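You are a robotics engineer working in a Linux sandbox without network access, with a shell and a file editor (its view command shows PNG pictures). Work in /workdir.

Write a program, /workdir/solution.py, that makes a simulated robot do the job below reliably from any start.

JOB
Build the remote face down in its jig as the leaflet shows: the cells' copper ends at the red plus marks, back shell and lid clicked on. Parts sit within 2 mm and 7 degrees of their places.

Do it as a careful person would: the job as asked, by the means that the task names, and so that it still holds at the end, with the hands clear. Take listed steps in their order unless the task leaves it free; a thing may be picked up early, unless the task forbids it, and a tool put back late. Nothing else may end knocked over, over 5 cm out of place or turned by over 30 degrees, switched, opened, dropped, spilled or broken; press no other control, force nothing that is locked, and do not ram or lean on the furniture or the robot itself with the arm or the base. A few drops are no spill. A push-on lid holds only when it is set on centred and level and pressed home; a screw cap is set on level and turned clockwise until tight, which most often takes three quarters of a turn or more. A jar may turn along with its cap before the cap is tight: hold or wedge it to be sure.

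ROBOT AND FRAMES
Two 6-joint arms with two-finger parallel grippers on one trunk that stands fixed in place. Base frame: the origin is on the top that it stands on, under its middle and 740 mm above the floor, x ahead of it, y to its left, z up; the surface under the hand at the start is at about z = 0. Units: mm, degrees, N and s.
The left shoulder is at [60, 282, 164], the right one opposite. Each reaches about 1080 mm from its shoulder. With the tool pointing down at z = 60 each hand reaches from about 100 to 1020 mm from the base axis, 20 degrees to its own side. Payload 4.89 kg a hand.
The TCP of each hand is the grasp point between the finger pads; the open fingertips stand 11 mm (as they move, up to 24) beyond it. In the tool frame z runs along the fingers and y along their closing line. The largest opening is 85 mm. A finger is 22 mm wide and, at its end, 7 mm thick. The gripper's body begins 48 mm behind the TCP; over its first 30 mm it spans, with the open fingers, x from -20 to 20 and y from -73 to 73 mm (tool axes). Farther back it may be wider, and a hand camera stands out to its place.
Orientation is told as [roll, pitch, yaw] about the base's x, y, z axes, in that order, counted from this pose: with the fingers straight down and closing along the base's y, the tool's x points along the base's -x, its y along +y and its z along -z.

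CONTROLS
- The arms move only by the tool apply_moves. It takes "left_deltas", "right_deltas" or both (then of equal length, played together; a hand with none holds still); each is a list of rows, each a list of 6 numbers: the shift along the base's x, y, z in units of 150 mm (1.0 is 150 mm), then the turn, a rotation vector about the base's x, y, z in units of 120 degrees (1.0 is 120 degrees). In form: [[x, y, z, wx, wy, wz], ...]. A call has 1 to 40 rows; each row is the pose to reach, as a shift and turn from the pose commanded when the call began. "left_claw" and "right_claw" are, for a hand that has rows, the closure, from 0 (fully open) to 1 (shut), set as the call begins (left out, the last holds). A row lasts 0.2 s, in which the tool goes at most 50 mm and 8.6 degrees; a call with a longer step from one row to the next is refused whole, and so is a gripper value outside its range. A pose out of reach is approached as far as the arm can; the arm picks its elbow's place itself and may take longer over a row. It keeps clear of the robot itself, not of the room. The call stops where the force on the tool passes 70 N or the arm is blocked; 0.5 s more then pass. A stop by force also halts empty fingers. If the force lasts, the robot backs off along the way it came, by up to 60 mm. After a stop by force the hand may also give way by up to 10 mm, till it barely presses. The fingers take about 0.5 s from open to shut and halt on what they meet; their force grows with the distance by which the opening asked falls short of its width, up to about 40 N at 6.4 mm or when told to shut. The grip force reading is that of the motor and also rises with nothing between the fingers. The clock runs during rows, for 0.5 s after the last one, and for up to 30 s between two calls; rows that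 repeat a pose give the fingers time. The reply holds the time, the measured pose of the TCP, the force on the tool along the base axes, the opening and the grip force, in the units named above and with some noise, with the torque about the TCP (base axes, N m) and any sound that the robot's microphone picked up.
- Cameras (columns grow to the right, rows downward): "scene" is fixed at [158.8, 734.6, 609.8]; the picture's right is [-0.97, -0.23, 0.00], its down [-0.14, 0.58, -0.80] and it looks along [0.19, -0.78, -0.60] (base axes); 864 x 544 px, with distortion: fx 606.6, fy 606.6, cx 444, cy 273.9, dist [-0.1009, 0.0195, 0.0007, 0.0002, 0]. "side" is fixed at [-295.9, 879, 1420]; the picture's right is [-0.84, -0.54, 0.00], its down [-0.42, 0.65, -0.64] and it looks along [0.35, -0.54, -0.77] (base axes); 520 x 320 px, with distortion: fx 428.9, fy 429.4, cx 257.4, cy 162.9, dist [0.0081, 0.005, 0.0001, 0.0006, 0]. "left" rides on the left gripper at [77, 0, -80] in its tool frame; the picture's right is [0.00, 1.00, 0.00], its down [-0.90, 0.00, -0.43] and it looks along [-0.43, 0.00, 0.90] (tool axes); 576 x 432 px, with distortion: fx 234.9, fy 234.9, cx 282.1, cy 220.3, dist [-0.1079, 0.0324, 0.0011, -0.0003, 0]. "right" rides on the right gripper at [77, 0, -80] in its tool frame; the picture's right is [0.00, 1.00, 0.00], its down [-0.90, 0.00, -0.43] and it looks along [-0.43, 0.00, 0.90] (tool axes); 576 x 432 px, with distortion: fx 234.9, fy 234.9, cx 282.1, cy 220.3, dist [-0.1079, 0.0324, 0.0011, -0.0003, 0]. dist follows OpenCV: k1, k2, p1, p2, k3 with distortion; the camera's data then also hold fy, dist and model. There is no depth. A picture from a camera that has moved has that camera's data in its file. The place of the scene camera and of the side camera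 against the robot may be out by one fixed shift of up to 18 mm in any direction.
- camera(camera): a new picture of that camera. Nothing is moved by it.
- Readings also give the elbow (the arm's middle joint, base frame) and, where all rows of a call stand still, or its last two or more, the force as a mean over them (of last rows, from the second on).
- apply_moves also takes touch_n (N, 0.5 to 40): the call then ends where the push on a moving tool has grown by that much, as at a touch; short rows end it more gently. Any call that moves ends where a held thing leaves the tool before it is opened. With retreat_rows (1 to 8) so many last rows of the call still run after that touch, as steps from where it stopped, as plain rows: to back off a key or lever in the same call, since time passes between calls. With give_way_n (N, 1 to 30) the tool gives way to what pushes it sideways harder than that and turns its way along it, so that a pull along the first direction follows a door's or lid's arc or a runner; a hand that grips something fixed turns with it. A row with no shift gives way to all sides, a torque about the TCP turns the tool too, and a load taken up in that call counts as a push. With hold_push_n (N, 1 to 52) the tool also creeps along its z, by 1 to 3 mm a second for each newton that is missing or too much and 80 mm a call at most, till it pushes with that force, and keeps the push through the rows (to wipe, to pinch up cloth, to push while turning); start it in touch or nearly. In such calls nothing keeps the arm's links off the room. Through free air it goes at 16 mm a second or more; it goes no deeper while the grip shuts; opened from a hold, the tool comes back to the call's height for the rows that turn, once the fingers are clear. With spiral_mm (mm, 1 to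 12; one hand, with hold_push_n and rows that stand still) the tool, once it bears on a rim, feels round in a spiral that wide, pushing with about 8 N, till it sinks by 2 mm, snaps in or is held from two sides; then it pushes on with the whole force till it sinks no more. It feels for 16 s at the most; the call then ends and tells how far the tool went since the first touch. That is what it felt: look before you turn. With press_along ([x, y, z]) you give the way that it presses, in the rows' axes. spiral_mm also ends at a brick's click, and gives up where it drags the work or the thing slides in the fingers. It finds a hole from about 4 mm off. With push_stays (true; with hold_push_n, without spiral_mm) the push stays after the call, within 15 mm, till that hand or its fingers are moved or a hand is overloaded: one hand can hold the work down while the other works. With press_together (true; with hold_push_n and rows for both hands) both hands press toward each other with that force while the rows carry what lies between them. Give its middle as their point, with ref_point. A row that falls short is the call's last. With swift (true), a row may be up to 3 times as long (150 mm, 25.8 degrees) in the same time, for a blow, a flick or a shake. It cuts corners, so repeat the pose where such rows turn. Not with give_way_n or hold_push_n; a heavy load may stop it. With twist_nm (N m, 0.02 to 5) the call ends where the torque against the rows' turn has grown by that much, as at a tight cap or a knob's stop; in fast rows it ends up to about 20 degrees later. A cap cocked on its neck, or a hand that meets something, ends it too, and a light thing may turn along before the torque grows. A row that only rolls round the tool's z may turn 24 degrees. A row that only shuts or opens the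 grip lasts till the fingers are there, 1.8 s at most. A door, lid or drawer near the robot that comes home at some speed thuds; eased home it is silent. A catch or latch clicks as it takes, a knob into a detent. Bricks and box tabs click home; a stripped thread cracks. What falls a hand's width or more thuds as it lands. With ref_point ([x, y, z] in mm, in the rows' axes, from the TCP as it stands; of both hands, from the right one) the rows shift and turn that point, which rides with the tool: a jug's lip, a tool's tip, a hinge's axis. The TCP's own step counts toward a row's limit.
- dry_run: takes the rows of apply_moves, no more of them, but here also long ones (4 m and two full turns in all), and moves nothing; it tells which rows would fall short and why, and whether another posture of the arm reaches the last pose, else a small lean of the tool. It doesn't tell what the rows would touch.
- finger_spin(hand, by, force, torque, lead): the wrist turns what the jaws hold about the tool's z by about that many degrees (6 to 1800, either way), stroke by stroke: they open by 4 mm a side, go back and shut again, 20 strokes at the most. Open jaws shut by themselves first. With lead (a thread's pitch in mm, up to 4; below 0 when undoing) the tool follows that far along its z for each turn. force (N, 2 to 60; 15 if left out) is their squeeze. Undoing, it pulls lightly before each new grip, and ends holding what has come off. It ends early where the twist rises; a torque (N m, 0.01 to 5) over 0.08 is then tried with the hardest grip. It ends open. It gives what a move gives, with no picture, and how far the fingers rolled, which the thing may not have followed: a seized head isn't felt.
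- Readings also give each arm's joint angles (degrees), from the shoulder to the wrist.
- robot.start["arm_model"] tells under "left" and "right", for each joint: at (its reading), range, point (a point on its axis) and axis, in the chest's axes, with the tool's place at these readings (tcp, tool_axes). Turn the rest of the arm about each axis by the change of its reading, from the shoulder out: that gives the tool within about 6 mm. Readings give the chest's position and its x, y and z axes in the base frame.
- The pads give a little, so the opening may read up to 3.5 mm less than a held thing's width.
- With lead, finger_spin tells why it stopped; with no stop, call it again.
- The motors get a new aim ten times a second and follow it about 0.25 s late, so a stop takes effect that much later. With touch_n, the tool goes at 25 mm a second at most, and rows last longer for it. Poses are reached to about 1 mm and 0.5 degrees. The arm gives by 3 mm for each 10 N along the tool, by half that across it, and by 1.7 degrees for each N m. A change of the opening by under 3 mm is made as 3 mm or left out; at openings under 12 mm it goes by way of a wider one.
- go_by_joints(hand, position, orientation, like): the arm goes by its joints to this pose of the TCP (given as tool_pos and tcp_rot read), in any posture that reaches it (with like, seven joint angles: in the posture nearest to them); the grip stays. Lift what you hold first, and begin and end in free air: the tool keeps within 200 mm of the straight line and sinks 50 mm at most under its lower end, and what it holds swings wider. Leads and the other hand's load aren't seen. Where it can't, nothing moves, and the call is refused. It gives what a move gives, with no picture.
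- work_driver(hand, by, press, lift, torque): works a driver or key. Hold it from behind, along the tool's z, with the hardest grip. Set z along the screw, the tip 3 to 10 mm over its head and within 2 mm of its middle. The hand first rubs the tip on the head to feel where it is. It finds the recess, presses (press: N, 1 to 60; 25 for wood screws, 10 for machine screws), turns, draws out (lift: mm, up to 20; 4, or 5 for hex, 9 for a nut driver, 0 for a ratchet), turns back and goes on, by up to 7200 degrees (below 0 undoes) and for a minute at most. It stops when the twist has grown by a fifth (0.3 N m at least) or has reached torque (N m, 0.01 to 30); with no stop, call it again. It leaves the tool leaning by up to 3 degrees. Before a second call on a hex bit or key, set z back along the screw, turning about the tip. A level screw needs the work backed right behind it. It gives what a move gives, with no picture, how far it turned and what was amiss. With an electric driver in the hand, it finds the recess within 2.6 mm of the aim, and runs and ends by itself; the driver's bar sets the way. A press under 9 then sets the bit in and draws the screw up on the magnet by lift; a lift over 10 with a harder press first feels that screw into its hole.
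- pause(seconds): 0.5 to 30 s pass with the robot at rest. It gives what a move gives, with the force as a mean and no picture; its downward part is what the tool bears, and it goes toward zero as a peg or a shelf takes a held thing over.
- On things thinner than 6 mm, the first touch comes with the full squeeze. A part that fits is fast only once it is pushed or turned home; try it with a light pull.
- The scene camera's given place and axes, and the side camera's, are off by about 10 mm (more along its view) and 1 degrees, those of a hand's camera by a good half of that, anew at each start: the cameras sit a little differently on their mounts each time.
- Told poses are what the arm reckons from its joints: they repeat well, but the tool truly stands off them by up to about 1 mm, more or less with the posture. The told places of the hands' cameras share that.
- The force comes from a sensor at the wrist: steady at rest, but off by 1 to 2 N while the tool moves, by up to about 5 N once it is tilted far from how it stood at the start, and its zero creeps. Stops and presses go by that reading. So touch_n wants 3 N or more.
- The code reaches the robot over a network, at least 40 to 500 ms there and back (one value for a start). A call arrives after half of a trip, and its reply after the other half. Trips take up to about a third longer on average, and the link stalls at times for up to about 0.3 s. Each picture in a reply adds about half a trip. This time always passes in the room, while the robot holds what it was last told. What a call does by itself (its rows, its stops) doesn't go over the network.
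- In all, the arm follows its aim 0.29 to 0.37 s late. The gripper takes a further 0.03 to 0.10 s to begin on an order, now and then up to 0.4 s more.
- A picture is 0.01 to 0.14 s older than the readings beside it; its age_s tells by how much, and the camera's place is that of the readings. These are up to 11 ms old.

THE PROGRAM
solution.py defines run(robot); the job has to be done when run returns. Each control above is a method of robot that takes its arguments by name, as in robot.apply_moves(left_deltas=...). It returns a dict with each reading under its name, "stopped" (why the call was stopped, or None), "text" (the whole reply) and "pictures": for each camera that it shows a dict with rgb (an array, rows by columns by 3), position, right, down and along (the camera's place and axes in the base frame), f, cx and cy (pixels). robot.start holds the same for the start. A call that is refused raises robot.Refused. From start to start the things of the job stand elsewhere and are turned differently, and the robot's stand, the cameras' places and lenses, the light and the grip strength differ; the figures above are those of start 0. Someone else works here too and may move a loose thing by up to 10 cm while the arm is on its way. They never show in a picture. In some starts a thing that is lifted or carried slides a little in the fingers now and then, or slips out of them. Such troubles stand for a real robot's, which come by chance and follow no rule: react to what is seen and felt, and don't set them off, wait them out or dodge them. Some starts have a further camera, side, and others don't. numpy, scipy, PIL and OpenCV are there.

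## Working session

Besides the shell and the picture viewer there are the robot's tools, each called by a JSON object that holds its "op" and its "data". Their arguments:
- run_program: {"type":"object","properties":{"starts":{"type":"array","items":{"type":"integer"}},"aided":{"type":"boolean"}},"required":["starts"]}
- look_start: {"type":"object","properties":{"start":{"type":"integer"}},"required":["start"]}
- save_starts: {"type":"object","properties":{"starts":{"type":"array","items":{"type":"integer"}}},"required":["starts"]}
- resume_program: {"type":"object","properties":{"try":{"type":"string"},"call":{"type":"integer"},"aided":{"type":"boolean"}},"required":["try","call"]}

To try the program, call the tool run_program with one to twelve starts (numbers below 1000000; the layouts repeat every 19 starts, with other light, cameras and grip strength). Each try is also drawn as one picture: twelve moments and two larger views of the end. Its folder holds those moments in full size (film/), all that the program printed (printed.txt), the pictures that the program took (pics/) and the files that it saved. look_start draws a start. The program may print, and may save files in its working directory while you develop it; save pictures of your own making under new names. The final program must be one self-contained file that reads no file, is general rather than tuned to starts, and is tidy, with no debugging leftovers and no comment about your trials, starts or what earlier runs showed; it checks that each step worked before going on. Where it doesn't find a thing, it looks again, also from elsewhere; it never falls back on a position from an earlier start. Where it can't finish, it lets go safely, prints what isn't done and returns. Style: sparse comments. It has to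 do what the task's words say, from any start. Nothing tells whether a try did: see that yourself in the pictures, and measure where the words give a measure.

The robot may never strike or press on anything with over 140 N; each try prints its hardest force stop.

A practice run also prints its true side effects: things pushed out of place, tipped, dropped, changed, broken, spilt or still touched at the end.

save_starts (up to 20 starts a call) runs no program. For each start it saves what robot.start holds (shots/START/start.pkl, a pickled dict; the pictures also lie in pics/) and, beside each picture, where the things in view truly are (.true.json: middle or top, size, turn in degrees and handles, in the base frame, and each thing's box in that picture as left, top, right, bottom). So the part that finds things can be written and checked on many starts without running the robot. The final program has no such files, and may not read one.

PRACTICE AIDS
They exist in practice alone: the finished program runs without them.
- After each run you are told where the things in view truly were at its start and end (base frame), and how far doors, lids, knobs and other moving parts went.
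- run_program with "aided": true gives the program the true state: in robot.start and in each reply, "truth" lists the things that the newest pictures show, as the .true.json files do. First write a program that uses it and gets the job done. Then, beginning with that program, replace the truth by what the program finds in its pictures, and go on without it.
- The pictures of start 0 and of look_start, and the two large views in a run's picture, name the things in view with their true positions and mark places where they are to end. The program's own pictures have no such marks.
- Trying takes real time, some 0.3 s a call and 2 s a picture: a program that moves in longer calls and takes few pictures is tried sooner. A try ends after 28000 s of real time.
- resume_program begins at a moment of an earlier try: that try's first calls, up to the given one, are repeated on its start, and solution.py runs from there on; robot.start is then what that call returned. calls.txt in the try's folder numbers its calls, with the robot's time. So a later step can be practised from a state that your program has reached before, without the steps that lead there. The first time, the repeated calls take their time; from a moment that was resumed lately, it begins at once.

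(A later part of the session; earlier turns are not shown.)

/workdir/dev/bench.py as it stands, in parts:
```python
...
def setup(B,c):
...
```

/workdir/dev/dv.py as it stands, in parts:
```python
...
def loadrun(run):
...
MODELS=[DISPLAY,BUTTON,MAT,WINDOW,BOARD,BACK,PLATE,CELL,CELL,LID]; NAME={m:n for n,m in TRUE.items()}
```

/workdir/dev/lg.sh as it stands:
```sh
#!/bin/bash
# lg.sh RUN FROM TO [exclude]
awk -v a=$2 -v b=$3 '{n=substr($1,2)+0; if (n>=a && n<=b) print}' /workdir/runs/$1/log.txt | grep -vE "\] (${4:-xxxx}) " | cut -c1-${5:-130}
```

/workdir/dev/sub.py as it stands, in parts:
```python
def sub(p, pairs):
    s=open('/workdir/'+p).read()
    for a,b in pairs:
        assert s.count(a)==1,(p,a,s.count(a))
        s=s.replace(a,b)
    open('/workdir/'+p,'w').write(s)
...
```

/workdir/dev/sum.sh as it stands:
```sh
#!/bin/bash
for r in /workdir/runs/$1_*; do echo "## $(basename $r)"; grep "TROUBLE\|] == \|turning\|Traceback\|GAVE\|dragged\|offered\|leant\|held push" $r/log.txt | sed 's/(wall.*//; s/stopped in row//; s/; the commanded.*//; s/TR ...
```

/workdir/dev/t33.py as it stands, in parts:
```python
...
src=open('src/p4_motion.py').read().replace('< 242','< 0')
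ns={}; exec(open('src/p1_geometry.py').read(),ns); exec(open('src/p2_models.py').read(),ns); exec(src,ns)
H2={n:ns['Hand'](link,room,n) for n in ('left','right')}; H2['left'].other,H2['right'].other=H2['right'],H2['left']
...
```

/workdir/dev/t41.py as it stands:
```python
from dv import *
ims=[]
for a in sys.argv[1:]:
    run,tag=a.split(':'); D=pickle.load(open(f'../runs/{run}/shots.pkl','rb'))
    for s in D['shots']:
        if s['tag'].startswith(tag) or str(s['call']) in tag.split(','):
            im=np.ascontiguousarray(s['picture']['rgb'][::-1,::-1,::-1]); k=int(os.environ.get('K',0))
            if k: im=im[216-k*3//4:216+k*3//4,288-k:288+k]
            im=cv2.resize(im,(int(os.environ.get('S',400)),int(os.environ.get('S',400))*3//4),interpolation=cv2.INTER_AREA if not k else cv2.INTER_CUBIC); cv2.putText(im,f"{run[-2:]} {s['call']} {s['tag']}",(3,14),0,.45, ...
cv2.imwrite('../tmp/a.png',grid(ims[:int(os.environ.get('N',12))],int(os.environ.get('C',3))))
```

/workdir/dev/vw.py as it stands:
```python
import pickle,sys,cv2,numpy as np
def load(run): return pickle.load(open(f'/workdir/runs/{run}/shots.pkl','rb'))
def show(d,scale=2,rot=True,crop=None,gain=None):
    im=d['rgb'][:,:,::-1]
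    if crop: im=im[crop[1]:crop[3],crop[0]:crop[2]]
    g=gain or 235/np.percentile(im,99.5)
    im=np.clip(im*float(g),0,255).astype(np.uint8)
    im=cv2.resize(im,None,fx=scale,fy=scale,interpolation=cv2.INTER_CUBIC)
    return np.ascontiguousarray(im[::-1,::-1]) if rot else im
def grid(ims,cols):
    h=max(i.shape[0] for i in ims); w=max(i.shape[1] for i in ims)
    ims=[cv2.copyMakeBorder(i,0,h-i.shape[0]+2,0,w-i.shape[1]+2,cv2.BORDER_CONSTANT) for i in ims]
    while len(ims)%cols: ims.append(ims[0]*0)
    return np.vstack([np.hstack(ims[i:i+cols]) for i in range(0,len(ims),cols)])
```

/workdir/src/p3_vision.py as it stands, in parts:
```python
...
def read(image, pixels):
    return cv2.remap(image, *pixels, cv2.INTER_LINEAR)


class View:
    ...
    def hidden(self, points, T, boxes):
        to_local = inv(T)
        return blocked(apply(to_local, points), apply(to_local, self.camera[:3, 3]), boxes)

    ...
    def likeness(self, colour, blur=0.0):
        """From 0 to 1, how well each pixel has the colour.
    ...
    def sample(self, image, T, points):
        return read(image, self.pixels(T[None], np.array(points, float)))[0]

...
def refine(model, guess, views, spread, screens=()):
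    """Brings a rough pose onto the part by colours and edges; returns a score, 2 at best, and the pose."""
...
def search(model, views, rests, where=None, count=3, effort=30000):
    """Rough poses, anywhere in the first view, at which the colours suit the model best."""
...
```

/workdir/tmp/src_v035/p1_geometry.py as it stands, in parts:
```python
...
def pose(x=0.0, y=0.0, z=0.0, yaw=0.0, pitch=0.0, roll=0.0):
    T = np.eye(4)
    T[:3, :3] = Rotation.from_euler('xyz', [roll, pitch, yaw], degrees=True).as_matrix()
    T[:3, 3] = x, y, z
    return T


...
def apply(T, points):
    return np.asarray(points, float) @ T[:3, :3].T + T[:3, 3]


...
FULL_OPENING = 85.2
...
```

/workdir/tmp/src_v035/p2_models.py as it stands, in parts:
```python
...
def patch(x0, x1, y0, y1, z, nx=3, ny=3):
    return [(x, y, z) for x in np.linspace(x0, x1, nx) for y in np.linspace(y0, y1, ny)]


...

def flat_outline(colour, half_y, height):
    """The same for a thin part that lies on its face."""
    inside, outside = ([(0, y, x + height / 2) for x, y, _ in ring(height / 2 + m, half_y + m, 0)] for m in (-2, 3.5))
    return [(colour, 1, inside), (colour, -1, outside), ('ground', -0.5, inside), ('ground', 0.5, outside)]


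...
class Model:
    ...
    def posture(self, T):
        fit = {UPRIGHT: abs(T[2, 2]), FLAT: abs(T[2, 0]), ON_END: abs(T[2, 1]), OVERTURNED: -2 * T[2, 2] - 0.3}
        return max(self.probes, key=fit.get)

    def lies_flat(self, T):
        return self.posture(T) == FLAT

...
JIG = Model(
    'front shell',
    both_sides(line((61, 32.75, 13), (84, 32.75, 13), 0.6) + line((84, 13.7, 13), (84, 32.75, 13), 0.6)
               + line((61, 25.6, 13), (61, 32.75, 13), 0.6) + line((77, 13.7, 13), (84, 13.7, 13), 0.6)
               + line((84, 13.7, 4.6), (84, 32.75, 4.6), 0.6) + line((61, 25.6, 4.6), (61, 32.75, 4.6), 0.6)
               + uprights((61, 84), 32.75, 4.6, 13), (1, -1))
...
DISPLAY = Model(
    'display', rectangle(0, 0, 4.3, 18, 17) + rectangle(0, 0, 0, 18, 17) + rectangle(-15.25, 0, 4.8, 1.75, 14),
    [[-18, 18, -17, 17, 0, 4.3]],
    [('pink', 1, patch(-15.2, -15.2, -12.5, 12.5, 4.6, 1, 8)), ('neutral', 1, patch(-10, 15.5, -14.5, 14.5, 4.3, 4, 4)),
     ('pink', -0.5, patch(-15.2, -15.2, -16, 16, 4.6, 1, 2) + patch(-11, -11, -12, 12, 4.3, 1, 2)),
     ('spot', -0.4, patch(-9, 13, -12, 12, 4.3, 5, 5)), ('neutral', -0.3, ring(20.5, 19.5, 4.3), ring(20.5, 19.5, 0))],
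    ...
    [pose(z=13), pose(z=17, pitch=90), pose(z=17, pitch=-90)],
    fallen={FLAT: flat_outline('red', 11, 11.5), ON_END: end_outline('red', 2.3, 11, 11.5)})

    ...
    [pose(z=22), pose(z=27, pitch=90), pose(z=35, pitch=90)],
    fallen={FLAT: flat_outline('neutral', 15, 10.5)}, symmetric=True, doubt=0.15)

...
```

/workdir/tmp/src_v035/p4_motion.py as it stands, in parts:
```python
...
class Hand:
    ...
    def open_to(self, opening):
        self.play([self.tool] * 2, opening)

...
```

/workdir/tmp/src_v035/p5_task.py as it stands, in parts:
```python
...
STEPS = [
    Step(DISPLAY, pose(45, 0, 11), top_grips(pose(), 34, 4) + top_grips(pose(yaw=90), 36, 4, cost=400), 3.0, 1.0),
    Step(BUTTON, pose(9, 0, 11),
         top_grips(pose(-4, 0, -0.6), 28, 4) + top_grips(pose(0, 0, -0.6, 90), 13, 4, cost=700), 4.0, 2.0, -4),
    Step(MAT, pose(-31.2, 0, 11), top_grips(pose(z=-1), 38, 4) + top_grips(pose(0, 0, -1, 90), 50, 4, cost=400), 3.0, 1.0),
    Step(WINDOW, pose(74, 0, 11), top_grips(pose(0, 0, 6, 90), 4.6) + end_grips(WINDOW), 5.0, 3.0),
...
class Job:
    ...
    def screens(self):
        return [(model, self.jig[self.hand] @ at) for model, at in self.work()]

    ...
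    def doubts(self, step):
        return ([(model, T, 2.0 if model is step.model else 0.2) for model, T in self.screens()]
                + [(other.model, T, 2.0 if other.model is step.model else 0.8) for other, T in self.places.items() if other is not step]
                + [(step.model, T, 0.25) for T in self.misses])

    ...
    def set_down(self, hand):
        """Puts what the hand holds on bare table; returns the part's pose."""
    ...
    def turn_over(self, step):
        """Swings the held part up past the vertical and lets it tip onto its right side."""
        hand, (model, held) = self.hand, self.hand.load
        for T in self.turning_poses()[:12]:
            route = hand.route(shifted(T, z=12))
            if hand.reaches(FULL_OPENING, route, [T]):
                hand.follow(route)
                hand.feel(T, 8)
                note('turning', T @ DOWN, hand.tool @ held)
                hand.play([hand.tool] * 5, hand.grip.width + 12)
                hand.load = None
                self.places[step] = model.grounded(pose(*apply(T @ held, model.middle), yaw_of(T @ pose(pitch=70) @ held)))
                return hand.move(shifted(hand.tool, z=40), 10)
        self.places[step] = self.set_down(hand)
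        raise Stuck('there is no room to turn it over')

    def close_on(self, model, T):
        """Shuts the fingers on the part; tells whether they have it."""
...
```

```bash
cd /workdir; cp solution.py tmp/sol_037.py; cp tmp/final_keep.py solution.py; for r in runs/037_*; do echo "## $r"; grep "DROP\|TROUBLE\|] == \|GAVE\|dragged\|offered" $r/log.txt | grep -v true | sed 's/(wall.*//; s/stopped in row//; s/; the commanded.*//; s/TROUBLE/!/; s/== //; s/dragged.*/dragged/; s/offered.*/offered/; s/ r-\?[0-9].*left.*/>/' | grep -v "practice)" | cut -c1-60 | head -42 | tr '\n' '|'; echo; done
```

```text
## runs/037_start1900
[54] display |[68] DROP <-5.0 10.3 22.9>|[82] ! something is in the way of the fingers|[95] ! the fingers did not get it|[108] ! the fingers did not get it|[121] dragged|[128] power button |[153] key mat |[167] DROP <-20.9 -3.1 26.0>|[182] ! the fingers did not get it|[209] red window |[233] circuit board |[258] back shell |[286] contact plate |[310] cell |[329] DROP <6.3 13.8 18.6>|[364] cell |[379] DROP <-14.7 -32.4 19.0>|[408] battery lid |[423] DROP <4.4 7.7 19.5>|[456] end |
## runs/037_start1901
[54] display |[69] ! the fingers did not get it|[88] DROP <-18.6 -7.3 23.3>|[120] power button |[134] DROP <-17.2 0.5 27.1>|[163] key mat |[177] DROP <-9.1 1.5 26.2>|[206] red window |[220] DROP <-11.0 22.4 23.1>|[244] offered|[266] circuit board |[280] DROP <-10.7 1.7 18.8>|[309] back shell |[323] DROP <4.8 20.7 22.0>|[362] contact plate |[382] DROP <28.0 14.9 18.1>|[752] ! it is nowhere to be seen|[753] GAVE UP contact plate: it is nowhere to be seen|[755] end |
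## runs/037_start1902
[54] display |[78] power button |[92] DROP <-1.7 13.9 27.0>|[107] ! the fingers did not get it|[120] dragged|[127] key mat |[153] ! it does not sit in its place|[166] dragged|[173] red window |[192] DROP <-16.6 -13.6 22.7>|[225] circuit board |[249] back shell |[263] DROP <5.4 2.5 21.4>|[303] contact plate |[317] DROP <8.5 16.7 13.8>|[341] offered|[361] cell |[362] GAVE UP practice over|[364] end |
## runs/037_start1904
[54] display |[78] power button |[103] key mat |[127] red window |[141] DROP <-8.8 20.3 23.7>|[173] circuit board |[187] DROP <1.2 2.4 17.7>|[202] dragged|[209] back shell |[238] contact plate |[262] cell |[277] DROP <8.0 23.1 18.2>|[490] ! it does not stay in one place|[893] ! it does not stay in one place|[894] GAVE UP cell: it does not stay in one place|[896] end |
## runs/037_start1905
[54] display |[69] DROP <-21.8 -6.6 22.8>|[99] power button |[113] DROP <-12.5 23.8 26.7>|[164] key mat |[177] !  10 (right hand): the held thing left the tool|[204] red window |[220] DROP <-3.8 -15.9 23.1>|[249] circuit board |[263] DROP <-2.1 3.2 17.8>|[292] back shell |[306] DROP <-1.1 10.1 22.2>|[342] contact plate |[356] DROP <1.8 3.0 13.5>|[367] cell |[368] GAVE UP practice over|[370] end |
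## runs/037_start1906
[54] display |[68] DROP <-2.0 -1.2 22.7>|[85] ! something is in the way of the fingers|[99] ! the fingers did not get it|[112] dragged|[119] power button |[139] DROP <-7.6 22.0 27.0>|[155] ! something is in the way of the fingers|[167] ! something is in the way of the fingers|[180] dragged|[207] key mat |[221] DROP <-29.0 -4.3 26.1>|[250] red window |[264] DROP <0.9 2.5 23.1>|[303] circuit board |[317] DROP <-8.4 27.3 18.1>|[346] back shell |[360] DROP <15.4 7.3 22.2>|[395] contact plate |[409] DROP <1.4 13.6 13.8>|[420] ! it does not sit in its place|[598] ! it does not stay in one place|[615] ! something is in the way of the fingers|[616] GAVE UP contact plate: something is in the way of the |[618] end |
## runs/037_start1907
[54] display |[78] power button |[93] DROP <-4.2 2.6 27.0>|[108] ! the fingers did not get it|[121] dragged|[128] key mat |[152] red window |[166] DROP <4.1 13.2 23.4>|[178] ! something is in the way of the fingers|[188] ! something is in the way of the fingers|[204] dragged|[216] ! something is in the way of the fingers|[242] dragged|[264] offered|[284] circuit board |[308] back shell |[322] DROP <3.0 18.4 22.7>|[337] dragged|[350] ! the fingers did not get it|[363] dragged|[405] contact plate |[419] DROP <-6.2 21.2 13.5>|[444] dragged|[466] offered|[486] cell |[487] GAVE UP practice over|[489] end |
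## runs/037_start1911
[54] display |[78] power button |[104] key mat |[128] red window |[142] DROP <-12.6 -11.5 23.9>|[309] ! it is nowhere to be seen|[433] ! the fingers did not get it|[434] GAVE UP red window: the fingers did not get it|[436] end |
```

```bash
cd /workdir; dev/lg.sh 037_start1911 142 215 "KEY|TEXT|DRY" 110 | head -48; echo; dev/lg.sh 037_start1904 277 340 "KEY|TEXT|DRY" 110 | head -40
```

```text
[142] DROP <-12.6 -11.5 23.9 r2.7 p1.0 y-20.3> left 18.51
[144] TROUBLE the held thing left the tool (practice)
[145]   true trouble [268.0, -51.0, 18.0] -130.00 90
[148] chose left 4.60 0.00 put
[151]   true aside [268.0, -51.0, 18.0] -130.00 90
[151] seen 0.78 <268.1 -51.6 14.1 r4.9 p-4.4 y-113.1>
[157] spot red window 0.99 <266.1 -55.5 16.2 r59.2 p-87.7 y-167.8>
[172] spot red window 0.64 <275.9 -48.3 5.9 r83.7 p3.6 y-18.5>
[188] spot red window 1.21 <270.6 -46.1 17.4 r3.4 p80.4 y-104.9>
[188] at <270.3 -46.3 18.4 r92.5 p-90.0 y-21.6> 1
[189] chose right 22.00 0 hand over
[192]   true aside [268.0, -51.0, 18.0] -130.00 90
[192] seen 1.07 <269.4 -45.2 20.2 r22.5 p-86.1 y48.3>
[192] part <266.0 -56.3 17.0 r-166.0 p89.9 y-95.4> 1
[193] chose right 22.00 0 hand over
[195]   true hover [268.0, -51.0, 18.0] -130.00 90
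[195] seen 0.64 <266.6 -56.1 15.9 r26.5 p86.0 y99.7>
[201] spot red window 0.76 <276.2 -26.5 13.9 r92.1 p6.1 y-90.1>

[277] DROP <8.0 23.1 18.2 r0.7 p0.6 y-2.6> left 24.54
[279] TROUBLE the held thing left the tool (practice)
[280]   true trouble [311.0, -8.0, 10.0] -92.00 10
[283] chose right 0.00 0.00 drag
[286]   true aside [311.0, -8.0, 10.0] -92.00 10
[286] seen 1.31 <310.9 -5.3 5.9 r2.4 p3.3 y-93.5>
[286] part <310.7 -5.6 5.1 r-0.0 p0.0 y-92.7> 1
[287] chose right 0.00 0.00 drag
[289]   true hover [311.0, -8.0, 10.0] -92.00 10
[289] seen 0.74 <317.0 0.1 -0.7 r3.0 p-2.1 y-93.2>
[295] spot cell 1.25 <312.3 -15.0 0.4 r-2.5 p7.0 y-91.7>
[295] at <312.3 -8.4 10.0 r-1.5 p0.8 y-91.5> 1
[296] chose right 0.00 0.00 drag
[299]   true aside [311.0, -8.0, 10.0] -92.00 10
[299] seen 1.13 <313.5 -11.9 20.9 r-6.4 p1.5 y-87.9>
[299] part <310.7 -5.5 5.2 r-0.0 p0.1 y-92.4> 1
[300] chose right 0.00 0.00 drag
[302]   true hover [311.0, -8.0, 10.0] -92.00 10
[302] seen 0.51 <170.6 120.2 10.0 r2.1 p3.4 y-6.0>
[308] spot cell 0.95 <312.2 -15.5 -1.6 r-2.3 p6.1 y-91.6>
[323] spot cell 1.33 <312.3 -11.0 15.4 r1.4 p-1.6 y-91.6>
[323] at <312.0 -8.1 10.7 r-1.1 p-0.9 y-91.5> 1
[324] chose right 0.00 0.00 drag
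[327]   true aside [311.0, -8.0, 10.0] -92.00 10
[327] seen 1.39 <315.1 -14.1 28.2 r-4.0 p-1.9 y-89.2>
[327] part <310.3 -5.6 5.1 r-0.0 p0.0 y-92.7> 1
[328] chose right 0.00 0.00 drag
[330]   true hover [311.0, -8.0, 10.0] -92.00 10
[330] seen 0.28 <187.4 190.6 5.1 r0.0 p0.0 y-102.9>
[336] spot cell 0.76 <312.2 -10.3 6.3 r-0.2 p-0.2 y-91.9>
```

```bash
cd /workdir; dev/lg.sh 037_start1901 382 440 "KEY|TEXT|DRY" 110 | head -24; echo; dev/lg.sh 037_start1906 409 480 "KEY|TEXT|DRY" 110 | head -34; sed -n 1,214p src/p3_vision.py
```

```text
[382] DROP <28.0 14.9 18.1 r2.5 p-3.8 y3.0> left 25.97
[384] TROUBLE the held thing left the tool (practice)
[385]   true trouble [274.0, -6.0, 23.0] 18.00 90
[388] chose left 3 0.00 put
[391]   true aside [274.0, -6.0, 23.0] 18.00 90
[391] seen 0.69 <481.7 -69.9 1.6 r-168.7 p84.9 y-163.6>
[397] spot contact plate 0.68 <295.6 23.1 39.1 r13.7 p83.6 y101.4>
[412] spot contact plate 0.51 <296.1 47.3 -0.3 r-152.3 p88.6 y-63.4>
[428] spot contact plate 0.34 <331.4 -146.0 5.3 r24.1 p0.1 y174.9>

[409] DROP <1.4 13.6 13.8 r10.0 p-4.8 y1.8> left 8.18
[411] TROUBLE the held thing left the tool (practice)
[412]   true trouble [263.0, 25.0, 13.0] 177.00 94
[417] press 8 False -5.08 [ 0.4 -0.9  2.7]
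[420]   true pressed [263.0, 24.0, 13.0] 180.00 93
[420] pressed [-0.67  0.37  0.08  0.05 -0.06 -0.12] 0.48
[420] TROUBLE it does not sit in its place
[421]   true trouble [263.0, 24.0, 13.0] 180.00 93
[438] spot contact plate 0.65 <35.6 -41.0 3.8 r-22.1 p2.8 y88.7>
[454] spot contact plate 0.73 <247.6 40.5 -7.3 r119.1 p83.0 y118.1>


# ---------------------------------------------------------------- vision

# Colours are logarithms of red / green, blue / green and green. The ranges are counted from the table's colour.
TABLE_HUE = np.array([-0.23, -0.14])
COLOURS = {
    'table': ((-0.13, -0.07, -1.2), (0.07, 0.12, 0.6)),
    'neutral': ((0.13, 0.09, -3.0), (0.3, 0.25, 2.0)),
    'paper': ((0.21, 0.04, 0.15), (0.3, 0.12, 1.0)),
    'dark': ((0.05, -0.05, -9.0), (0.4, 0.35, -0.8)),
    'navy': ((-0.5, 0.38, -1.5), (0.1, 1.2, 0.2)),
    'blue': ((-0.12, 0.26, -0.7), (0.1, 0.5, 1.0)),
    'wood': ((0.42, -0.38, -1.3), (0.58, -0.13, 0.6)),
    'brown': ((0.42, -1.5, -3.0), (1.2, -0.17, 0.6)),
    'green': ((-3.0, -1.5, -1.5), (-0.03, -0.09, 1.0)),
    'orange': ((0.68, -3.0, -1.0), (1.5, -0.38, 1.0)),
    'copper': ((0.64, -1.5, -1.5), (1.1, -0.22, 0.5)),
    'pink': ((0.48, 0.27, -1.2), (1.3, 0.8, 0.6)),
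    'red': ((0.42, 0.06, -3.0), (3.0, 0.6, 0.6)),
}
COLOUR_FADE = (0.08, 0.08, 0.35)
GRID = 4
RECOGNISED, CONVINCING = 1.1, 1.5


def read(image, pixels):
    return cv2.remap(image, *pixels, cv2.INTER_LINEAR)


class View:
    """A picture of a hand camera with the hand's pose."""

    def __init__(self, picture, hand):
        self.hand, self.tool, self.opening = hand, hand.tool, hand.opening
        self.lens = [float(v) for v in (picture['f'], picture['fy'], picture['cx'], picture['cy'], *picture['dist'])]
        self.rgb = picture['rgb'].astype(np.float32)
        self.gripper = gripper_boxes(self.opening)
        self.grid = np.mgrid[GRID // 2:self.rgb.shape[0]:GRID, GRID // 2:self.rgb.shape[1]:GRID][::-1].transpose(1, 2, 0)

    @property
    def camera(self):
        return self.tool @ self.hand.mount

    def through_lens(self, x, y, depth):
        depth = np.maximum(depth, 1e-3)
        x, y = np.clip(x / depth, -2, 2), np.clip(y / depth, -2, 2)
        fx, fy, cx, cy, k1, k2, p1, p2, k3 = self.lens
        r = x * x + y * y
        s = 1 + r * (k1 + r * (k2 + r * k3)) + 2 * p1 * y + 2 * p2 * x
        return fx * (x * s + p2 * r) + cx, fy * (y * s + p1 * r) + cy

    def project(self, points, camera=None):
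        C = self.camera if camera is None else camera
        return np.stack(self.through_lens(*((points - C[:3, 3]) @ C[:3, :3]).T), -1)

    def pixels(self, poses, points):
        """The columns and rows at which the points are seen, for each of many poses."""
        to_camera = (inv(self.camera) @ poses)[:, :3].transpose(1, 0, 2).astype(np.float32)
        return self.through_lens(*to_camera @ np.c_[points, np.ones(len(points))].T.astype(np.float32))

    def on_plane(self, pixels, z):
        fx, fy, cx, cy, *distortion = self.lens
        K = np.array([[fx, 0, cx], [0, fy, cy], [0, 0, 1]])
        flat = cv2.undistortPoints(np.array(pixels, float).reshape(-1, 1, 2), K, np.array(distortion))[:, 0]
        rays = np.c_[flat, np.ones(len(flat))] @ self.camera[:3, :3].T
        eye = self.camera[:3, 3]
        return eye + rays * ((eye[2] - z) / np.maximum(-rays[:, 2], 0.05))[:, None]

    def hidden(self, points, T, boxes):
        to_local = inv(T)
        return blocked(apply(to_local, points), apply(to_local, self.camera[:3, 3]), boxes)

    def colours(self):
        red, green, blue = np.log(cv2.GaussianBlur(self.rgb, (0, 0), 0.7) + 3).transpose(2, 0, 1)
        colours = np.dstack([red - green, blue - green, green])
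        table = colours[(abs(colours[..., :2] - TABLE_HUE) < 0.1).all(2)]
        return colours - (np.median(table, 0) if len(table) > 5000 else np.r_[TABLE_HUE, np.median(green)]).astype(np.float32)

    def mask(self, chosen):
        return cv2.resize(chosen.reshape(self.grid.shape[:2]).astype(np.float32), self.rgb.shape[1::-1])

    def past_fingers(self):
        hidden = self.hidden(self.on_plane(self.grid, 10), self.tool, self.gripper[:-2] + [-1, 1] * 3)
        return self.mask(~hidden & (self.grid[..., 1].ravel() < 0.9 * len(self.rgb)))

    def free(self):
        """Where the picture shows the bench, and neither the fingers nor the leaflet or a wall."""
        room, ground = self.hand.room, self.on_plane(self.grid, 10)
        return self.past_fingers * self.mask(room.holds(ground) & ~self.hidden(ground, room.leaflet, room.leaflet_boxes + [-8, 8, -5, 0, 0, 0]))

    @functools.lru_cache(maxsize=48)
    def likeness(self, colour, blur=0.0):
        """From 0 to 1, how well each pixel has the colour.

        A 'spot' is anything small that stands out; 'sheen' is a streak that is bluer than both its sides.
        """
        if blur:
            like = cv2.GaussianBlur(self.likeness(colour), (0, 0), blur)
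        elif colour == 'ground':
            like = np.maximum(self.likeness('table'), self.likeness('wood'))
        elif colour == 'sheen':
            disc = cv2.getStructuringElement(cv2.MORPH_ELLIPSE, (15, 15))
            rise = cv2.morphologyEx(cv2.GaussianBlur(self.colours[..., 1], (0, 0), 1.0), cv2.MORPH_TOPHAT, disc)
            like = np.clip((rise - np.median(rise) - 0.012) / 0.06, 0, 1)
        elif colour == 'spot':
            fine = self.colours * np.float32([2.5, 2.5, 1])
            around = (cv2.medianBlur(np.clip(fine * 32 + 128.5, 0, 255).astype(np.uint8), 17) - np.float32(128)) / 32
            like = np.clip((norm(fine - around) - 0.12) / 0.25, 0, 1)
        else:
            like = 1
            for channel, low, high, fade in zip(cv2.split(self.colours), *COLOURS[colour], COLOUR_FADE):
                like = like * np.clip(1 - np.maximum(low - channel, channel - high) / fade, 0, 1)
        return like.astype(np.float32)

    def sample(self, image, T, points):
        return read(image, self.pixels(T[None], np.array(points, float)))[0]

    def shows(self, model, T):
        return self.sample(self.free, T, model.corners).min() > 0.5

    def match(self, model, poses, blur=0.7, masked=True):
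        """How well the colours fit the model at each of the poses, 1 at best."""
        total, probes = 0, model.probes[model.posture(poses[0])]
        for colour, weight, points in probes:
            pixels = [self.pixels(poses, p) for p in points]
            like = functools.reduce(np.minimum, [read(self.likeness(colour, blur), p) for p in pixels])
            seen = read(self.free if masked else self.past_fingers, pixels[0])
            total = total + weight * (like * seen).sum(1) / np.maximum(seen.sum(1), 0.7 * seen.shape[1])
        return total / sum(max(0, probe[1]) for probe in probes)

    def visible_edges(self, model, T, screens=()):
        """The model's edge samples that are in sight: point, pixel and direction in the picture."""
        point, along, facing, radius = np.split(model.edges, [3, 6, 9], axis=1)
        ray = apply(inv(T), self.camera[:3, 3]) - point
        side = np.cross(along, ray)
        point = point + radius * side / norm(side)[:, None]
        world = apply(T, point)
        pixel = self.project(world)
        tangent = self.project(apply(T, point + 0.1 * along)) - pixel
        seen = (pixel > 10).all(1) & (pixel < np.array(self.rgb.shape[1::-1]) - 10).all(1) & (norm(tangent) > 0.03)
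        seen &= (facing * ray).sum(1) >= 0.25 * norm(facing) * norm(ray)
        seen &= ~self.hidden(world, T, model.boxes)
        if model.name != 'fingers':
            seen &= ~self.hidden(world, self.tool, self.gripper + [-0.7, 0.7, 0, 0, 0, 0.5])
        for other, at in screens:
            seen &= ~self.hidden(world, at, other.boxes + [-0.5, 0.5] * 3)
        return point[seen], pixel[seen], tangent[seen] / norm(tangent[seen])[:, None]

    def gradients(self):
        smooth = cv2.GaussianBlur(self.rgb, (0, 0), 0.9)
        scale = 8 * (cv2.blur(smooth.mean(2), (7, 7)) + 0.3 * self.rgb.mean())[..., None]
        x, y = (cv2.Sobel(smooth, cv2.CV_32F, *order) / scale for order in ((1, 0), (0, 1)))
        return np.dstack([(y * y).sum(2), -2 * (x * y).sum(2), (x * x).sum(2)])

    def edge_match(self, edges, poses):
        """For each pose, the share of the given edge samples that fall on an edge running their way."""
        point, (tx, ty) = edges[0], edges[2].T
        if len(point) < 5:
            return np.zeros(len(poses))
        yy, xy, xx = cv2.split(read(self.gradients, self.pixels(poses, point)))
        slope = np.sqrt(np.maximum((tx * tx - ty * ty) * (yy - xx) + 2 * tx * ty * xy, 0))
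        return (slope / (slope + 0.1)).mean(1)

    def find_edges(self, model, T, reach, screens=()):
        """For the model's visible edge samples: point, nearest edge pixel, edge normal and weight."""
        point, pixel, tangent = self.visible_edges(model, T, screens)
        if not len(point):
            return point, pixel, tangent, np.zeros(0)
        normal = tangent[:, ::-1] * [1, -1]
        offsets = np.arange(-reach - 1, reach + 1.01, 0.25)
        profile = 0
        for k in (-1, 0, 1):
            at = (pixel[:, None] + normal[:, None] * offsets[:, None] + k * tangent[:, None]).astype(np.float32)
            profile = profile + cv2.remap(self.rgb, at[..., 0], at[..., 1], cv2.INTER_CUBIC) / 3
        slope = 4 * norm(ndimage.gaussian_filter1d(profile, 2.0, axis=1, order=1, mode='nearest'))
        slope /= profile.mean((1, 2))[:, None] + 0.3 * self.rgb.mean()
        inner = offsets[1:-1]
        peak = (slope[:, 1:-1] >= slope[:, :-2]) & (slope[:, 1:-1] > slope[:, 2:]) & (abs(inner) <= reach)
        merit = peak * slope[:, 1:-1] * np.exp(-0.5 * (inner / (0.6 * reach)) ** 2)
        best = merit.argmax(1) + 1
        a, b, c = (slope[np.arange(len(best)), best + k] for k in (-1, 0, 1))
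        shift = offsets[best] + 0.125 * np.clip((a - c) / np.minimum(a - 2 * b + c, -1e-9), -1, 1)
        return point, pixel + normal * shift[:, None], normal, (merit.max(1) > 0) * np.clip((b - 0.03) / 0.15, 0, 1)

    def edge_errors(self, found, T, camera=None):
        point, pixel, normal, _ = found
        return ((self.project(apply(T, point), camera) - pixel) * normal).sum(1)


def solve(errors, weights, x, spread, scale, rounds=3):
    """Robust Gauss-Newton steps with a prior around zero; returns the solution and its covariance."""
    prior = 0.5 / np.asarray(spread, float) ** 2
    for _ in range(rounds):
        e = errors(x)
        J = np.array([(errors(x + 1e-3 * d) - e) * 1e3 for d in np.eye(len(x))]).T
        w = weights / (1 + (e / scale) ** 2)
        H = J.T @ (J * w[:, None]) + np.diag(prior)
        x = x - np.linalg.solve(H, J.T @ (w * e) + prior * x)
    return x, inv(H)


def varied(model, T, axes):
    """A function that shifts T along the axes and turns it about the model's middle."""
    frame = axes.copy()
    frame[:3, 3] = apply(T, model.middle)
    local = inv(frame) @ T
    return lambda x: frame @ twist(x) @ local
```

```bash
cd /workdir/dev; K=80 S=400 N=9 python t41.py 037_start1911:151,192,195 037_start1904:286,289 037_start1901:385,391 037_start1906:412,420; cat bench.py mkb.py dv.py
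```

```text
"""bench.py [filter-expression] : replays locate on stored view pairs; prints the misses"""
from dv import *
import glob,time,warnings,multiprocessing as mp; warnings.simplefilter('ignore'); cv2.setNumThreads(1)
exec(compile(open('/workdir/src/p5_task.py').read(),'p5','exec'))
LOG=[]
def note(*w): LOG.append(w)
def setup(B,c):
    room=Room([np.array([60,420.]),np.array([60,-420.])]); r=B['state']['room']; room.left,room.right,room.front=r[:3]; room.leaflet=np.array(r[3]); room.leaflet_boxes=LEAFLET.boxes
    h=FakeHand(c['a']['name'],B['mounts'][c['a']['name']]); h.room=room; V=[]
    for s in (c['a'],c['b']):
        h.tool,h.opening=s['tool'],s['opening']; V.append(View(s['picture'],h))
    job=Job.__new__(Job); k=c['a']['step']; job.hand=h; job.jig={h:B['jig'][h.name]}; job.placed=STEPS[:k]; job.misses=[]; job.setbacks=[]; job.disturbed=c['dropped']; job.room=room
    job.places={STEPS[j]:T for j,T in c['a']['places'].items()}
    def find(*a): raise Stuck
    job.find=find
    return job,STEPS[k],V
def errors(M,T,t):
    d=apply(T,M.middle)-t['centre']; tilt=tilt_of(T)
    if M is CELL: dt=0
    elif M in (WINDOW,PLATE): dt=min(tilt,180-tilt)-min(t['tilt'],180-t['tilt'])
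    else: dt=tilt-t['tilt']
    dy=wrap(np.degrees(np.arctan2(T[1,0],T[0,0]))-t['yaw'])
    if len(M.symmetries)>1 or t['tilt']>90 and M is not CELL: dy=wrap(2*dy)/2
    if M in (WINDOW,PLATE) and t['tilt']>45: dy=0
    return d,dy,dt
def one(path):
    B=pickle.load(open(path,'rb')); out=[]
    for c in B['cases']:
        k=c['a']['step']; M=MODELS[k]; t=c['truth']; dropped=c['dropped']; call=c['b']['call']; run=c['run']
        if len(sys.argv)>1 and not eval(sys.argv[1]): continue
        job,step,V=setup(B,c); t0=time.process_time(); LOG.clear()
        try: job.locate(step,V[:1]); n=len(job.locate(step,V)); T=job.places[step]
        except Stuck: out.append((run,call,M.name,t,None,0,0,0,dropped,None,0)); continue
        sc=[w[1] for w in LOG if w[0]=='joint']
        if os.environ.get('IM'):
            for i,v in enumerate(V): cv2.imwrite(f'/tmp/im_{run}_{call}_{i}.png',overlay(v,[(M,T)],int(os.environ['IM']),340,f'{run[-2:]} {call} {M.name}'))
        out.append((run,call,M.name,t,errors(M,T,t),n,time.process_time()-t0,sc[0],dropped,T,0))
    return out
if __name__=='__main__':
    for f in glob.glob('/tmp/im_*'): os.remove(f)
    R=[r for o in mp.Pool(2).map(one,sorted(glob.glob('../tmp/bench/*.pkl')),1) for r in o]; bad=0
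    for run,call,name,t,e,n,dt,sc,dropped,T,_ in sorted(R,key=lambda r:r[2]):
        wrong=e is None or n<2 or norm(e[0][:2])>1.6 or abs(e[0][2])>2.2 or abs(e[1])>3.5 or abs(e[2])>6
        bad+=wrong
        if wrong or os.environ.get('ALL'): print(run[2]+run[-2:],call,name[:7],'D'*dropped,[int(x) for x in t['centre']],int(t['yaw']),t['tilt'],'|',*(('lost',) if e is None else (np.round(e[0],1),f'y{e[1]:.0f} t{e[2]:.0f} n{n} s{sc:.2f}')))
    print(bad,'of',len(R),'mean time',np.mean([r[6] for r in R]).round(1))
    if os.environ.get('IM'): cv2.imwrite('../tmp/a.png',grid([cv2.imread(f) for f in sorted(glob.glob('/tmp/im_*'))][:16],4))
"""collects aside+hover pairs after mishaps into tmp/bench/*.pkl"""
from dv import *
import glob
os.makedirs('../tmp/bench',exist_ok=True)
for run in sys.argv[1:]:
    if not os.path.exists(f'../runs/{run}/shots.pkl'): continue
    D=pickle.load(open(f'../runs/{run}/shots.pkl','rb')); S=D['shots']; out=[]; seen={}; trouble=set()
    for a,b in zip(S,S[1:]):
        if a['tag']=='trouble': trouble.add(a['step'])
        if a['tag']!='aside' or b['tag']!='hover' or a['name']!=b['name'] or a['step']!=b['step'] or a['step'] not in a['places']: continue
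        M=MODELS[a['step']]; P=a['places'][a['step']]
        def tr(s):
            c=[t for t in s['truth'] if t['name']==NAME[M]]
            return min(c,key=lambda t:norm(np.array(t['centre'])[:2]-P[:2,3])) if c else None
        ta,tb=tr(a),tr(b)
        if not ta or not tb or norm(np.array(ta['centre'])-tb['centre'])>1.5: continue
        key=(a['step'],*np.round(np.array(tb['centre'])/3),round(tb['yaw']/5))
        seen[key]=seen.get(key,0)+1
        if seen[key]>(6 if run=="026_start92" and a["step"]==6 else 1): continue
        out.append(dict(run=run,a=a,b=b,truth=tb,dropped=a['step'] in trouble))
    pickle.dump(dict(cases=out,mounts=D['mounts'],jig=D['jig'],state=D['state']),open(f'../tmp/bench/{run}.pkl','wb'))
    print(run,len(out),sum(c['dropped'] for c in out))
"""offline helpers on top of src"""
import sys,pickle,os
sys.path.insert(0,'/workdir/dev')
for f in ('p1_geometry','p2_models','p3_vision','p4_motion'):
    exec(compile(open(f'/workdir/src/{f}.py').read(),f,'exec'))
from vw import grid
np.set_printoptions(precision=2,suppress=True,linewidth=170)
class FakeHand:
    def __init__(s,name,mount=None): s.name=name; s.mount=NOMINAL_MOUNT.copy() if mount is None else mount
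def oldview(s,hands):
    h=hands[s['cam']]; r=s['read']; ro,pi,ya=r[s['cam']+'_tcp_rot']
    h.tool=pose(*r[s['cam']+'_tool_pos'],ya,pi,ro)@DOWN; h.opening=r[s['cam']+'_gripper_width']
    v=View(s,h); v.tag=s['tag']; return v
def overlay(v,items,half=None,size=420,label='',centre=None,edges=True):
    m,T=items[0]; c=v.project(apply(T,m.middle if centre is None else centre))
    if half is None: half=int(np.abs(v.project(apply(T,m.corners))-c).max()*1.15+8)
    k=size/(2*half); M=np.array([[k,0,size/2-k*c[0]],[0,k,size*.4-k*c[1]]])
    im=cv2.warpAffine(v.rgb[:,:,::-1],M,(size,int(size*.8)),flags=cv2.INTER_CUBIC)
    im=np.clip(im*235/max(np.percentile(im,99.5),40),0,255).astype(np.uint8).copy()
    for m,T in items if edges else ():
        if not len(m.edges): continue
        f=v.find_edges(m,T,1.5)
        for q,w in zip(v.project(apply(T,f[0])),f[3]):
            x,y=np.round(q*k+M[:,2]).astype(int); cv2.circle(im,(x,y),1,(0,255,255) if w>.3 else (255,0,255),-1)
    im=np.ascontiguousarray(im[::-1,::-1]); cv2.putText(im,label,(3,14),0,0.45,(255,255,255),2);cv2.putText(im,label,(3,14),0,0.45,(0,0,0),1)
    return im
def desc(T):
    e=Rotation.from_matrix(T[:3,:3]).as_euler('xyz',degrees=True); return f'{T[0,3]:.2f} {T[1,3]:.2f} {T[2,3]:.2f} r{e[0]:.1f} p{e[1]:.1f} y{e[2]:.1f}'
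def loadrun(run):
    D=pickle.load(open(f'/workdir/runs/{run}/shots.pkl','rb')); H={n:FakeHand(n,m) for n,m in D['mounts'].items()}; V=[]
    for s in D['shots']:
        h=H[s['name']]; h.tool=s['tool']; h.opening=s['opening']; v=View(s['picture'],h); v.tag=s['tag']; v.s=s; v.step=s['step']; V.append(v)
    room=Room([np.array([60,420.]),np.array([60,-420.])]); K={}
    if 'state' in D:
        r=D['state']['room']; room.left,room.right,room.front=r[:3]; room.leaflet=np.array(r[3]); room.leaflet_boxes=LEAFLET.boxes
    else:
        for s in D['shots'][::-1]:
            for t in s.get('truth',[]): K[t['name']]=t
        j=K['front shell']['centre']; room.right,room.front,room.leaflet=j[1]-610,j[0]+472,pose(*K['leaflet']['centre'][:2],0,K['leaflet']['yaw'])
        room.left=j[1]+600; room.leaflet_boxes=LEAFLET.boxes
    for h in H.values(): h.room=room
    return V,D
TRUE={'display':DISPLAY,'orange power button':BUTTON,'key mat':MAT,'red window':WINDOW,'circuit board':BOARD,'back shell':BACK,'contact plate':PLATE,'small black cell':CELL,'battery lid':LID}
def truth(v,name): return [t for t in v.s.get('truth',[]) if name in t['name']]

MODELS=[DISPLAY,BUTTON,MAT,WINDOW,BOARD,BACK,PLATE,CELL,CELL,LID]; NAME={m:n for n,m in TRUE.items()}
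```

View /workdir/tmp/a.png

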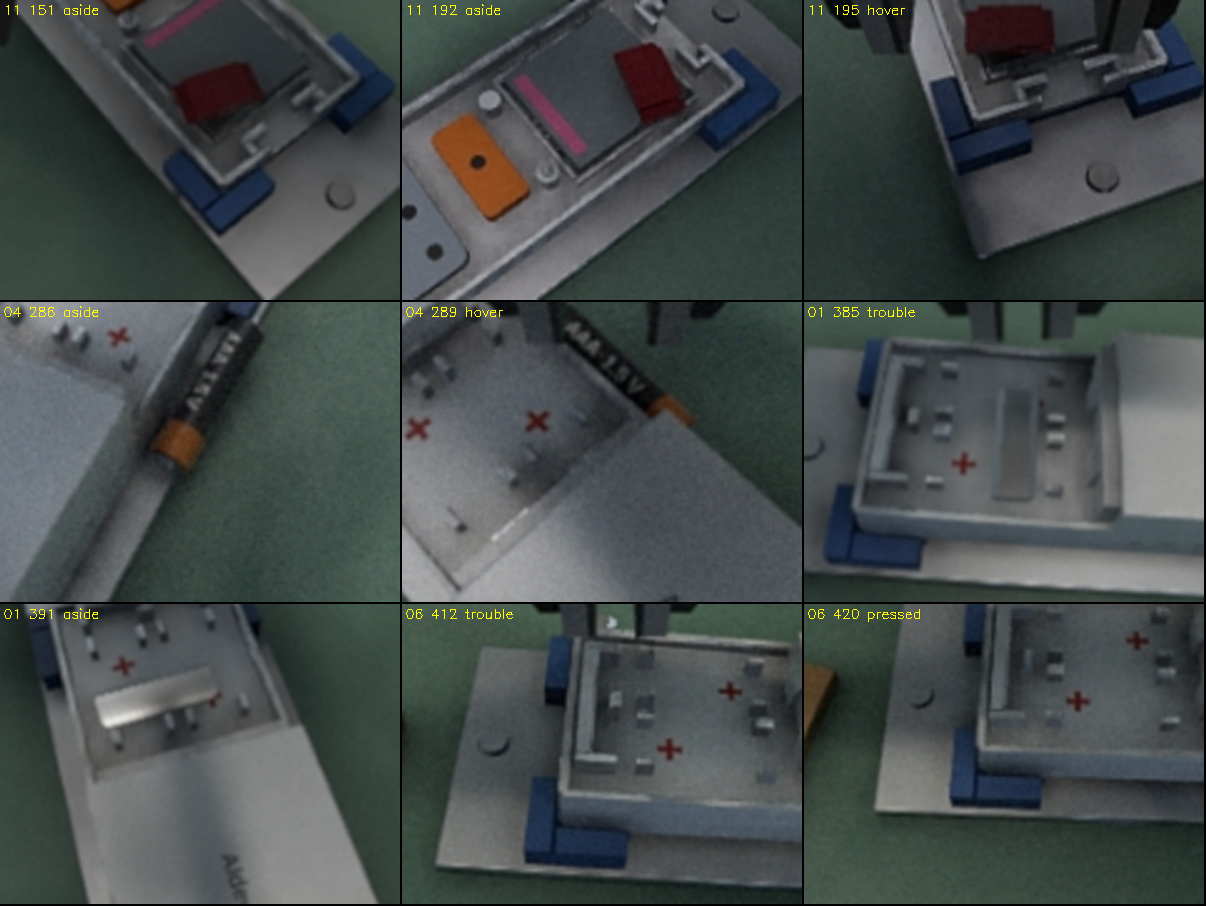

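```bash
cd /workdir/dev; cat > t46.py <<'E'
"""raw false scores of each part on the work, in views that don't have it there"""
from dv import *
import glob,warnings,multiprocessing as mp; warnings.simplefilter('ignore'); cv2.setNumThreads(1)
exec(compile(open('/workdir/src/p5_task.py').read(),'p5','exec'))
def one(run):
    V,D=loadrun(run); out=[]
    for k in range(1,10):
        M=MODELS[k]
        for v in [v for v in V if v.step==k-1 and v.tag=='pressed'][-1:]:
            J=D['jig'][v.hand.name]; work=[(JIG,J)]+[(s.model,J@s.seat) for s in STEPS[:k]]
            def n(p): return sum(v.hidden(p,T,m.bounds)*(10 if m is M else 1) for m,T in work)
            best=(0,0,None)
            for T in search(M,[v],M.rests+M.perches,lambda p:(n(p)>0)&(n(p)<10),2):
                s,T=refine(M,T,[v],[2,2,3,2,2,3]); s-=M.doubt*(1+1.5*M.lies_flat(T)); c=int(n(apply(T,M.middle)[None])[0])
                if s>best[0] and c<10: best=(s,c,M.posture(T))
            out.append((k,best))
    return out
if __name__=='__main__':
    R=[r for o in mp.Pool(2).map(one,[os.path.basename(p) for p in sorted(glob.glob('../runs/035_*')+glob.glob('../runs/037_*'))],1) for r in o]
    for k in range(1,10): print(MODELS[k].name,' '.join(f'{b[0]:.2f}/{b[1]}{(b[2] or " ")[0]}' for b in sorted([b for j,b in R if j==k],key=first)[::-1][:9]))
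E
time python t46.py; python mkb.py $(cd ../runs; ls -d 037_* 036_*)
```

```text
power button 0.00/0  0.00/0  0.00/0  0.00/0  0.00/0  0.00/0  0.00/0  0.00/0  0.00/0 
key mat 1.01/1u 0.98/1u 0.91/1u 0.91/2u 0.90/2u 0.87/1u 0.87/1u 0.85/2u 0.84/2u
red window 1.32/2o 1.29/2o 1.21/2o 1.20/2o 1.18/2o 1.16/2o 1.14/2u 1.10/2o 1.09/2o
circuit board 0.00/0  0.00/0  0.00/0  0.00/0  0.00/0  0.00/0  0.00/0  0.00/0  0.00/0 
back shell 0.86/2u 0.82/2u 0.80/1u 0.78/2u 0.78/2u 0.78/2u 0.77/1u 0.76/2u 0.75/1u
contact plate 0.63/1f 0.60/1f 0.57/1f 0.57/1f 0.56/1f 0.55/1f 0.55/1f 0.55/1f 0.54/1f
cell 0.00/0  0.00/0  0.00/0  0.00/0  0.00/0  0.00/0  0.00/0  0.00/0  0.00/0 
cell 0.00/0  0.00/0  0.00/0  0.00/0  0.00/0  0.00/0  0.00/0  0.00/0 
battery lid 0.85/5u 0.80/5u 0.67/5u 0.00/0  0.00/0  0.00/0  0.00/0  0.00/0 
036_start1910 1 0
037_start1900 18 8
037_start1901 13 6
037_start1902 13 6
037_start1904 11 3
037_start1905 13 6
037_start1906 16 9
037_start1907 16 9
037_start1911 5 1
real	0m26.916s
user	0m48.300s
sys	0m3.833s
```

```bash
cd /workdir/dev; time python bench.py "run[:3]=='037' and dropped" > ../tmp/b_before.txt; cat ../tmp/b_before.txt; python - <<'E'
from sub import sub
sub('src/p2_models.py', [
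("def flat_outline(colour, half_y, height):", "def flat_outline(colour, half_y, height, around):"),
("('ground', -0.5, inside), ('ground', 0.5, outside)]", "('ground', -0.5, inside), (around, 0.5, outside)]"),
("flat_outline('red', 11, 11.5)", "flat_outline('red', 11, 11.5, 'plain')"),
("flat_outline('neutral', 15, 10.5)", "flat_outline('neutral', 15, 10.5, 'ground')"),
])
sub('src/p3_vision.py', [
("""        elif colour == 'ground':
            like = np.maximum(self.likeness('table'), self.likeness('wood'))
""", """        elif colour in BLENDS:
            like = np.maximum(*map(self.likeness, BLENDS[colour]))
"""),
("COLOUR_FADE =", "BLENDS = {'ground': ('table', 'wood'), 'plain': ('ground', 'neutral')}\nCOLOUR_FADE ="),
])
sub('src/p5_task.py', [
("""        return ([(model, T, 2.0 if model is step.model else 0.2) for model, T in self.screens()]
""", """        mistakable = {JIG: 0.2, DISPLAY: 0.2, step.model: 2.0}
        return ([(model, T, mistakable.get(model, 0.02)) for model, T in self.screens()]
"""),
("""                    self.set_down(hand)
        for hand in""", """                    self.set_down(hand)
            else:
                hand.open_to(min(FULL_OPENING, hand.opening + 4))
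        for hand in"""),
])
E
```

```text
707 334 back sh D [316, -52, 19] -90 23 | [ 0.2  1.2 -8.4] y-1 t-23 n2 s1.00
707 360 back sh D [314, -50, 20] -90 22 | [ 1.1 -0.7 -9.4] y-1 t-22 n2 s1.00
700 391 cell D [288, -1, 26] -90 97 | [ 39.8 -11.  -17.9] y89 t0 n2 s1.39
704 289 cell D [311, -8, 10] -92 10 | lost
706 588 contact D [263, 24, 13] 180 93 | [ -20.9 -224.1   -5. ] y0 t-66 n2 s1.07
700 80 display D [285, -88, 16] -94 7 | [ 1.  29.7 -1.7] y-180 t-7 n2 s1.13
700 105 display D [282, -87, 17] -89 23 | [-1.5 -2.3  3.3] y-2 t-11 n2 s1.14
706 80 display D [231, -91, 15] -93 5 | [ 0.2 -0.7  1.9] y-2 t8 n2 s1.17
706 276 red win D [230, -121, 20] -90 19 | [-2.5  0.2 -1.2] y10 t-19 n2 s1.19
707 178 red win D [290, -142, 8] -55 78 | [0.1 0.5 0.3] y0 t12 n2 s1.32
10 of 48 mean time 5.8
real	2m46.792s
user	4m39.744s
sys	0m2.019s
```

```bash
cd /workdir/dev; time python bench.py "run[:3]=='037' and dropped" > ../tmp/b_after.txt; cat ../tmp/b_after.txt
```

```text
707 334 back sh D [316, -52, 19] -90 23 | [ 0.2  1.2 -8.4] y-1 t-23 n2 s1.00
707 360 back sh D [314, -50, 20] -90 22 | [ 1.1 -0.7 -9.4] y-1 t-22 n2 s1.00
700 391 cell D [288, -1, 26] -90 97 | [ 39.8 -11.  -17.9] y89 t0 n2 s1.39
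706 588 contact D [263, 24, 13] 180 93 | [ -20.9 -224.1   -5. ] y0 t-66 n2 s1.07
700 80 display D [285, -88, 16] -94 7 | [ 1.  29.7 -1.7] y-180 t-7 n2 s1.13
700 105 display D [282, -87, 17] -89 23 | [-1.5 -2.3  3.3] y-2 t-11 n2 s1.14
706 80 display D [231, -91, 15] -93 5 | [ 0.2 -0.7  1.9] y-2 t8 n2 s1.17
706 276 red win D [230, -121, 20] -90 19 | [ 0.4  3.2 -4.8] y168 t71 n2 s1.33
707 178 red win D [290, -142, 8] -55 78 | [0.1 0.5 0.3] y0 t12 n2 s1.54
9 of 48 mean time 5.9
real	2m44.122s
user	4m44.604s
sys	0m1.856s
```

```bash
cd /workdir/dev; cat > t47.py <<'E'
from bench import *
W=[];P=[]
for path in sorted(glob.glob('../tmp/bench/*.pkl')):
    B=pickle.load(open(path,'rb'))
    for c in B['cases']:
        k=c['a']['step']; t=c['truth']
        if k not in (0,3): continue
        job,step,V=setup(B,c)
        for v in V:
            if k==3:
                p=np.array(t['centre'])+np.array(patch(-.7,.7,-.7,.7,0,2,2)); 
                if v.sample(v.free,pose(),p).min()<1: continue
                W.append([*v.sample(v.colours,pose(),p).mean(0),v.sample(v.likeness('pink',.7),pose(),p).mean()])
            elif t['tilt']<3:
                T=pose(*t['centre'],t['yaw']); p=patch(-15.2,-15.2,-9,9,2.3,1,5)
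                if v.sample(v.likeness('red'),T,p).mean()>.7: P.append([*v.sample(v.colours,T,p).mean(0),v.sample(v.likeness('pink',.7),T,p).mean()])
for A in (W,P): print(len(A)); print(np.percentile(A,[0,5,25,50,75,90,95,100],axis=0))
E
python t47.py
```

```text
142
[[ 0.29 -0.12 -2.56  0.  ]
 [ 0.48  0.07 -2.12  0.  ]
 [ 1.04  0.18 -1.78  0.  ]
 [ 1.24  0.27 -1.58  0.  ]
 [ 1.41  0.34 -1.35  0.12]
 [ 1.58  0.39 -1.12  0.37]
 [ 1.71  0.44 -0.54  0.51]
 [ 2.28  0.68  0.52  0.82]]
97
[[ 0.59  0.31 -0.8   0.82]
 [ 0.76  0.37 -0.63  0.98]
 [ 0.8   0.41 -0.51  0.99]
 [ 0.85  0.44 -0.44  1.  ]
 [ 0.88  0.46 -0.34  1.  ]
 [ 0.91  0.49 -0.3   1.  ]
 [ 0.91  0.5  -0.24  1.  ]
 [ 0.95  0.53 -0.03  1.  ]]
```

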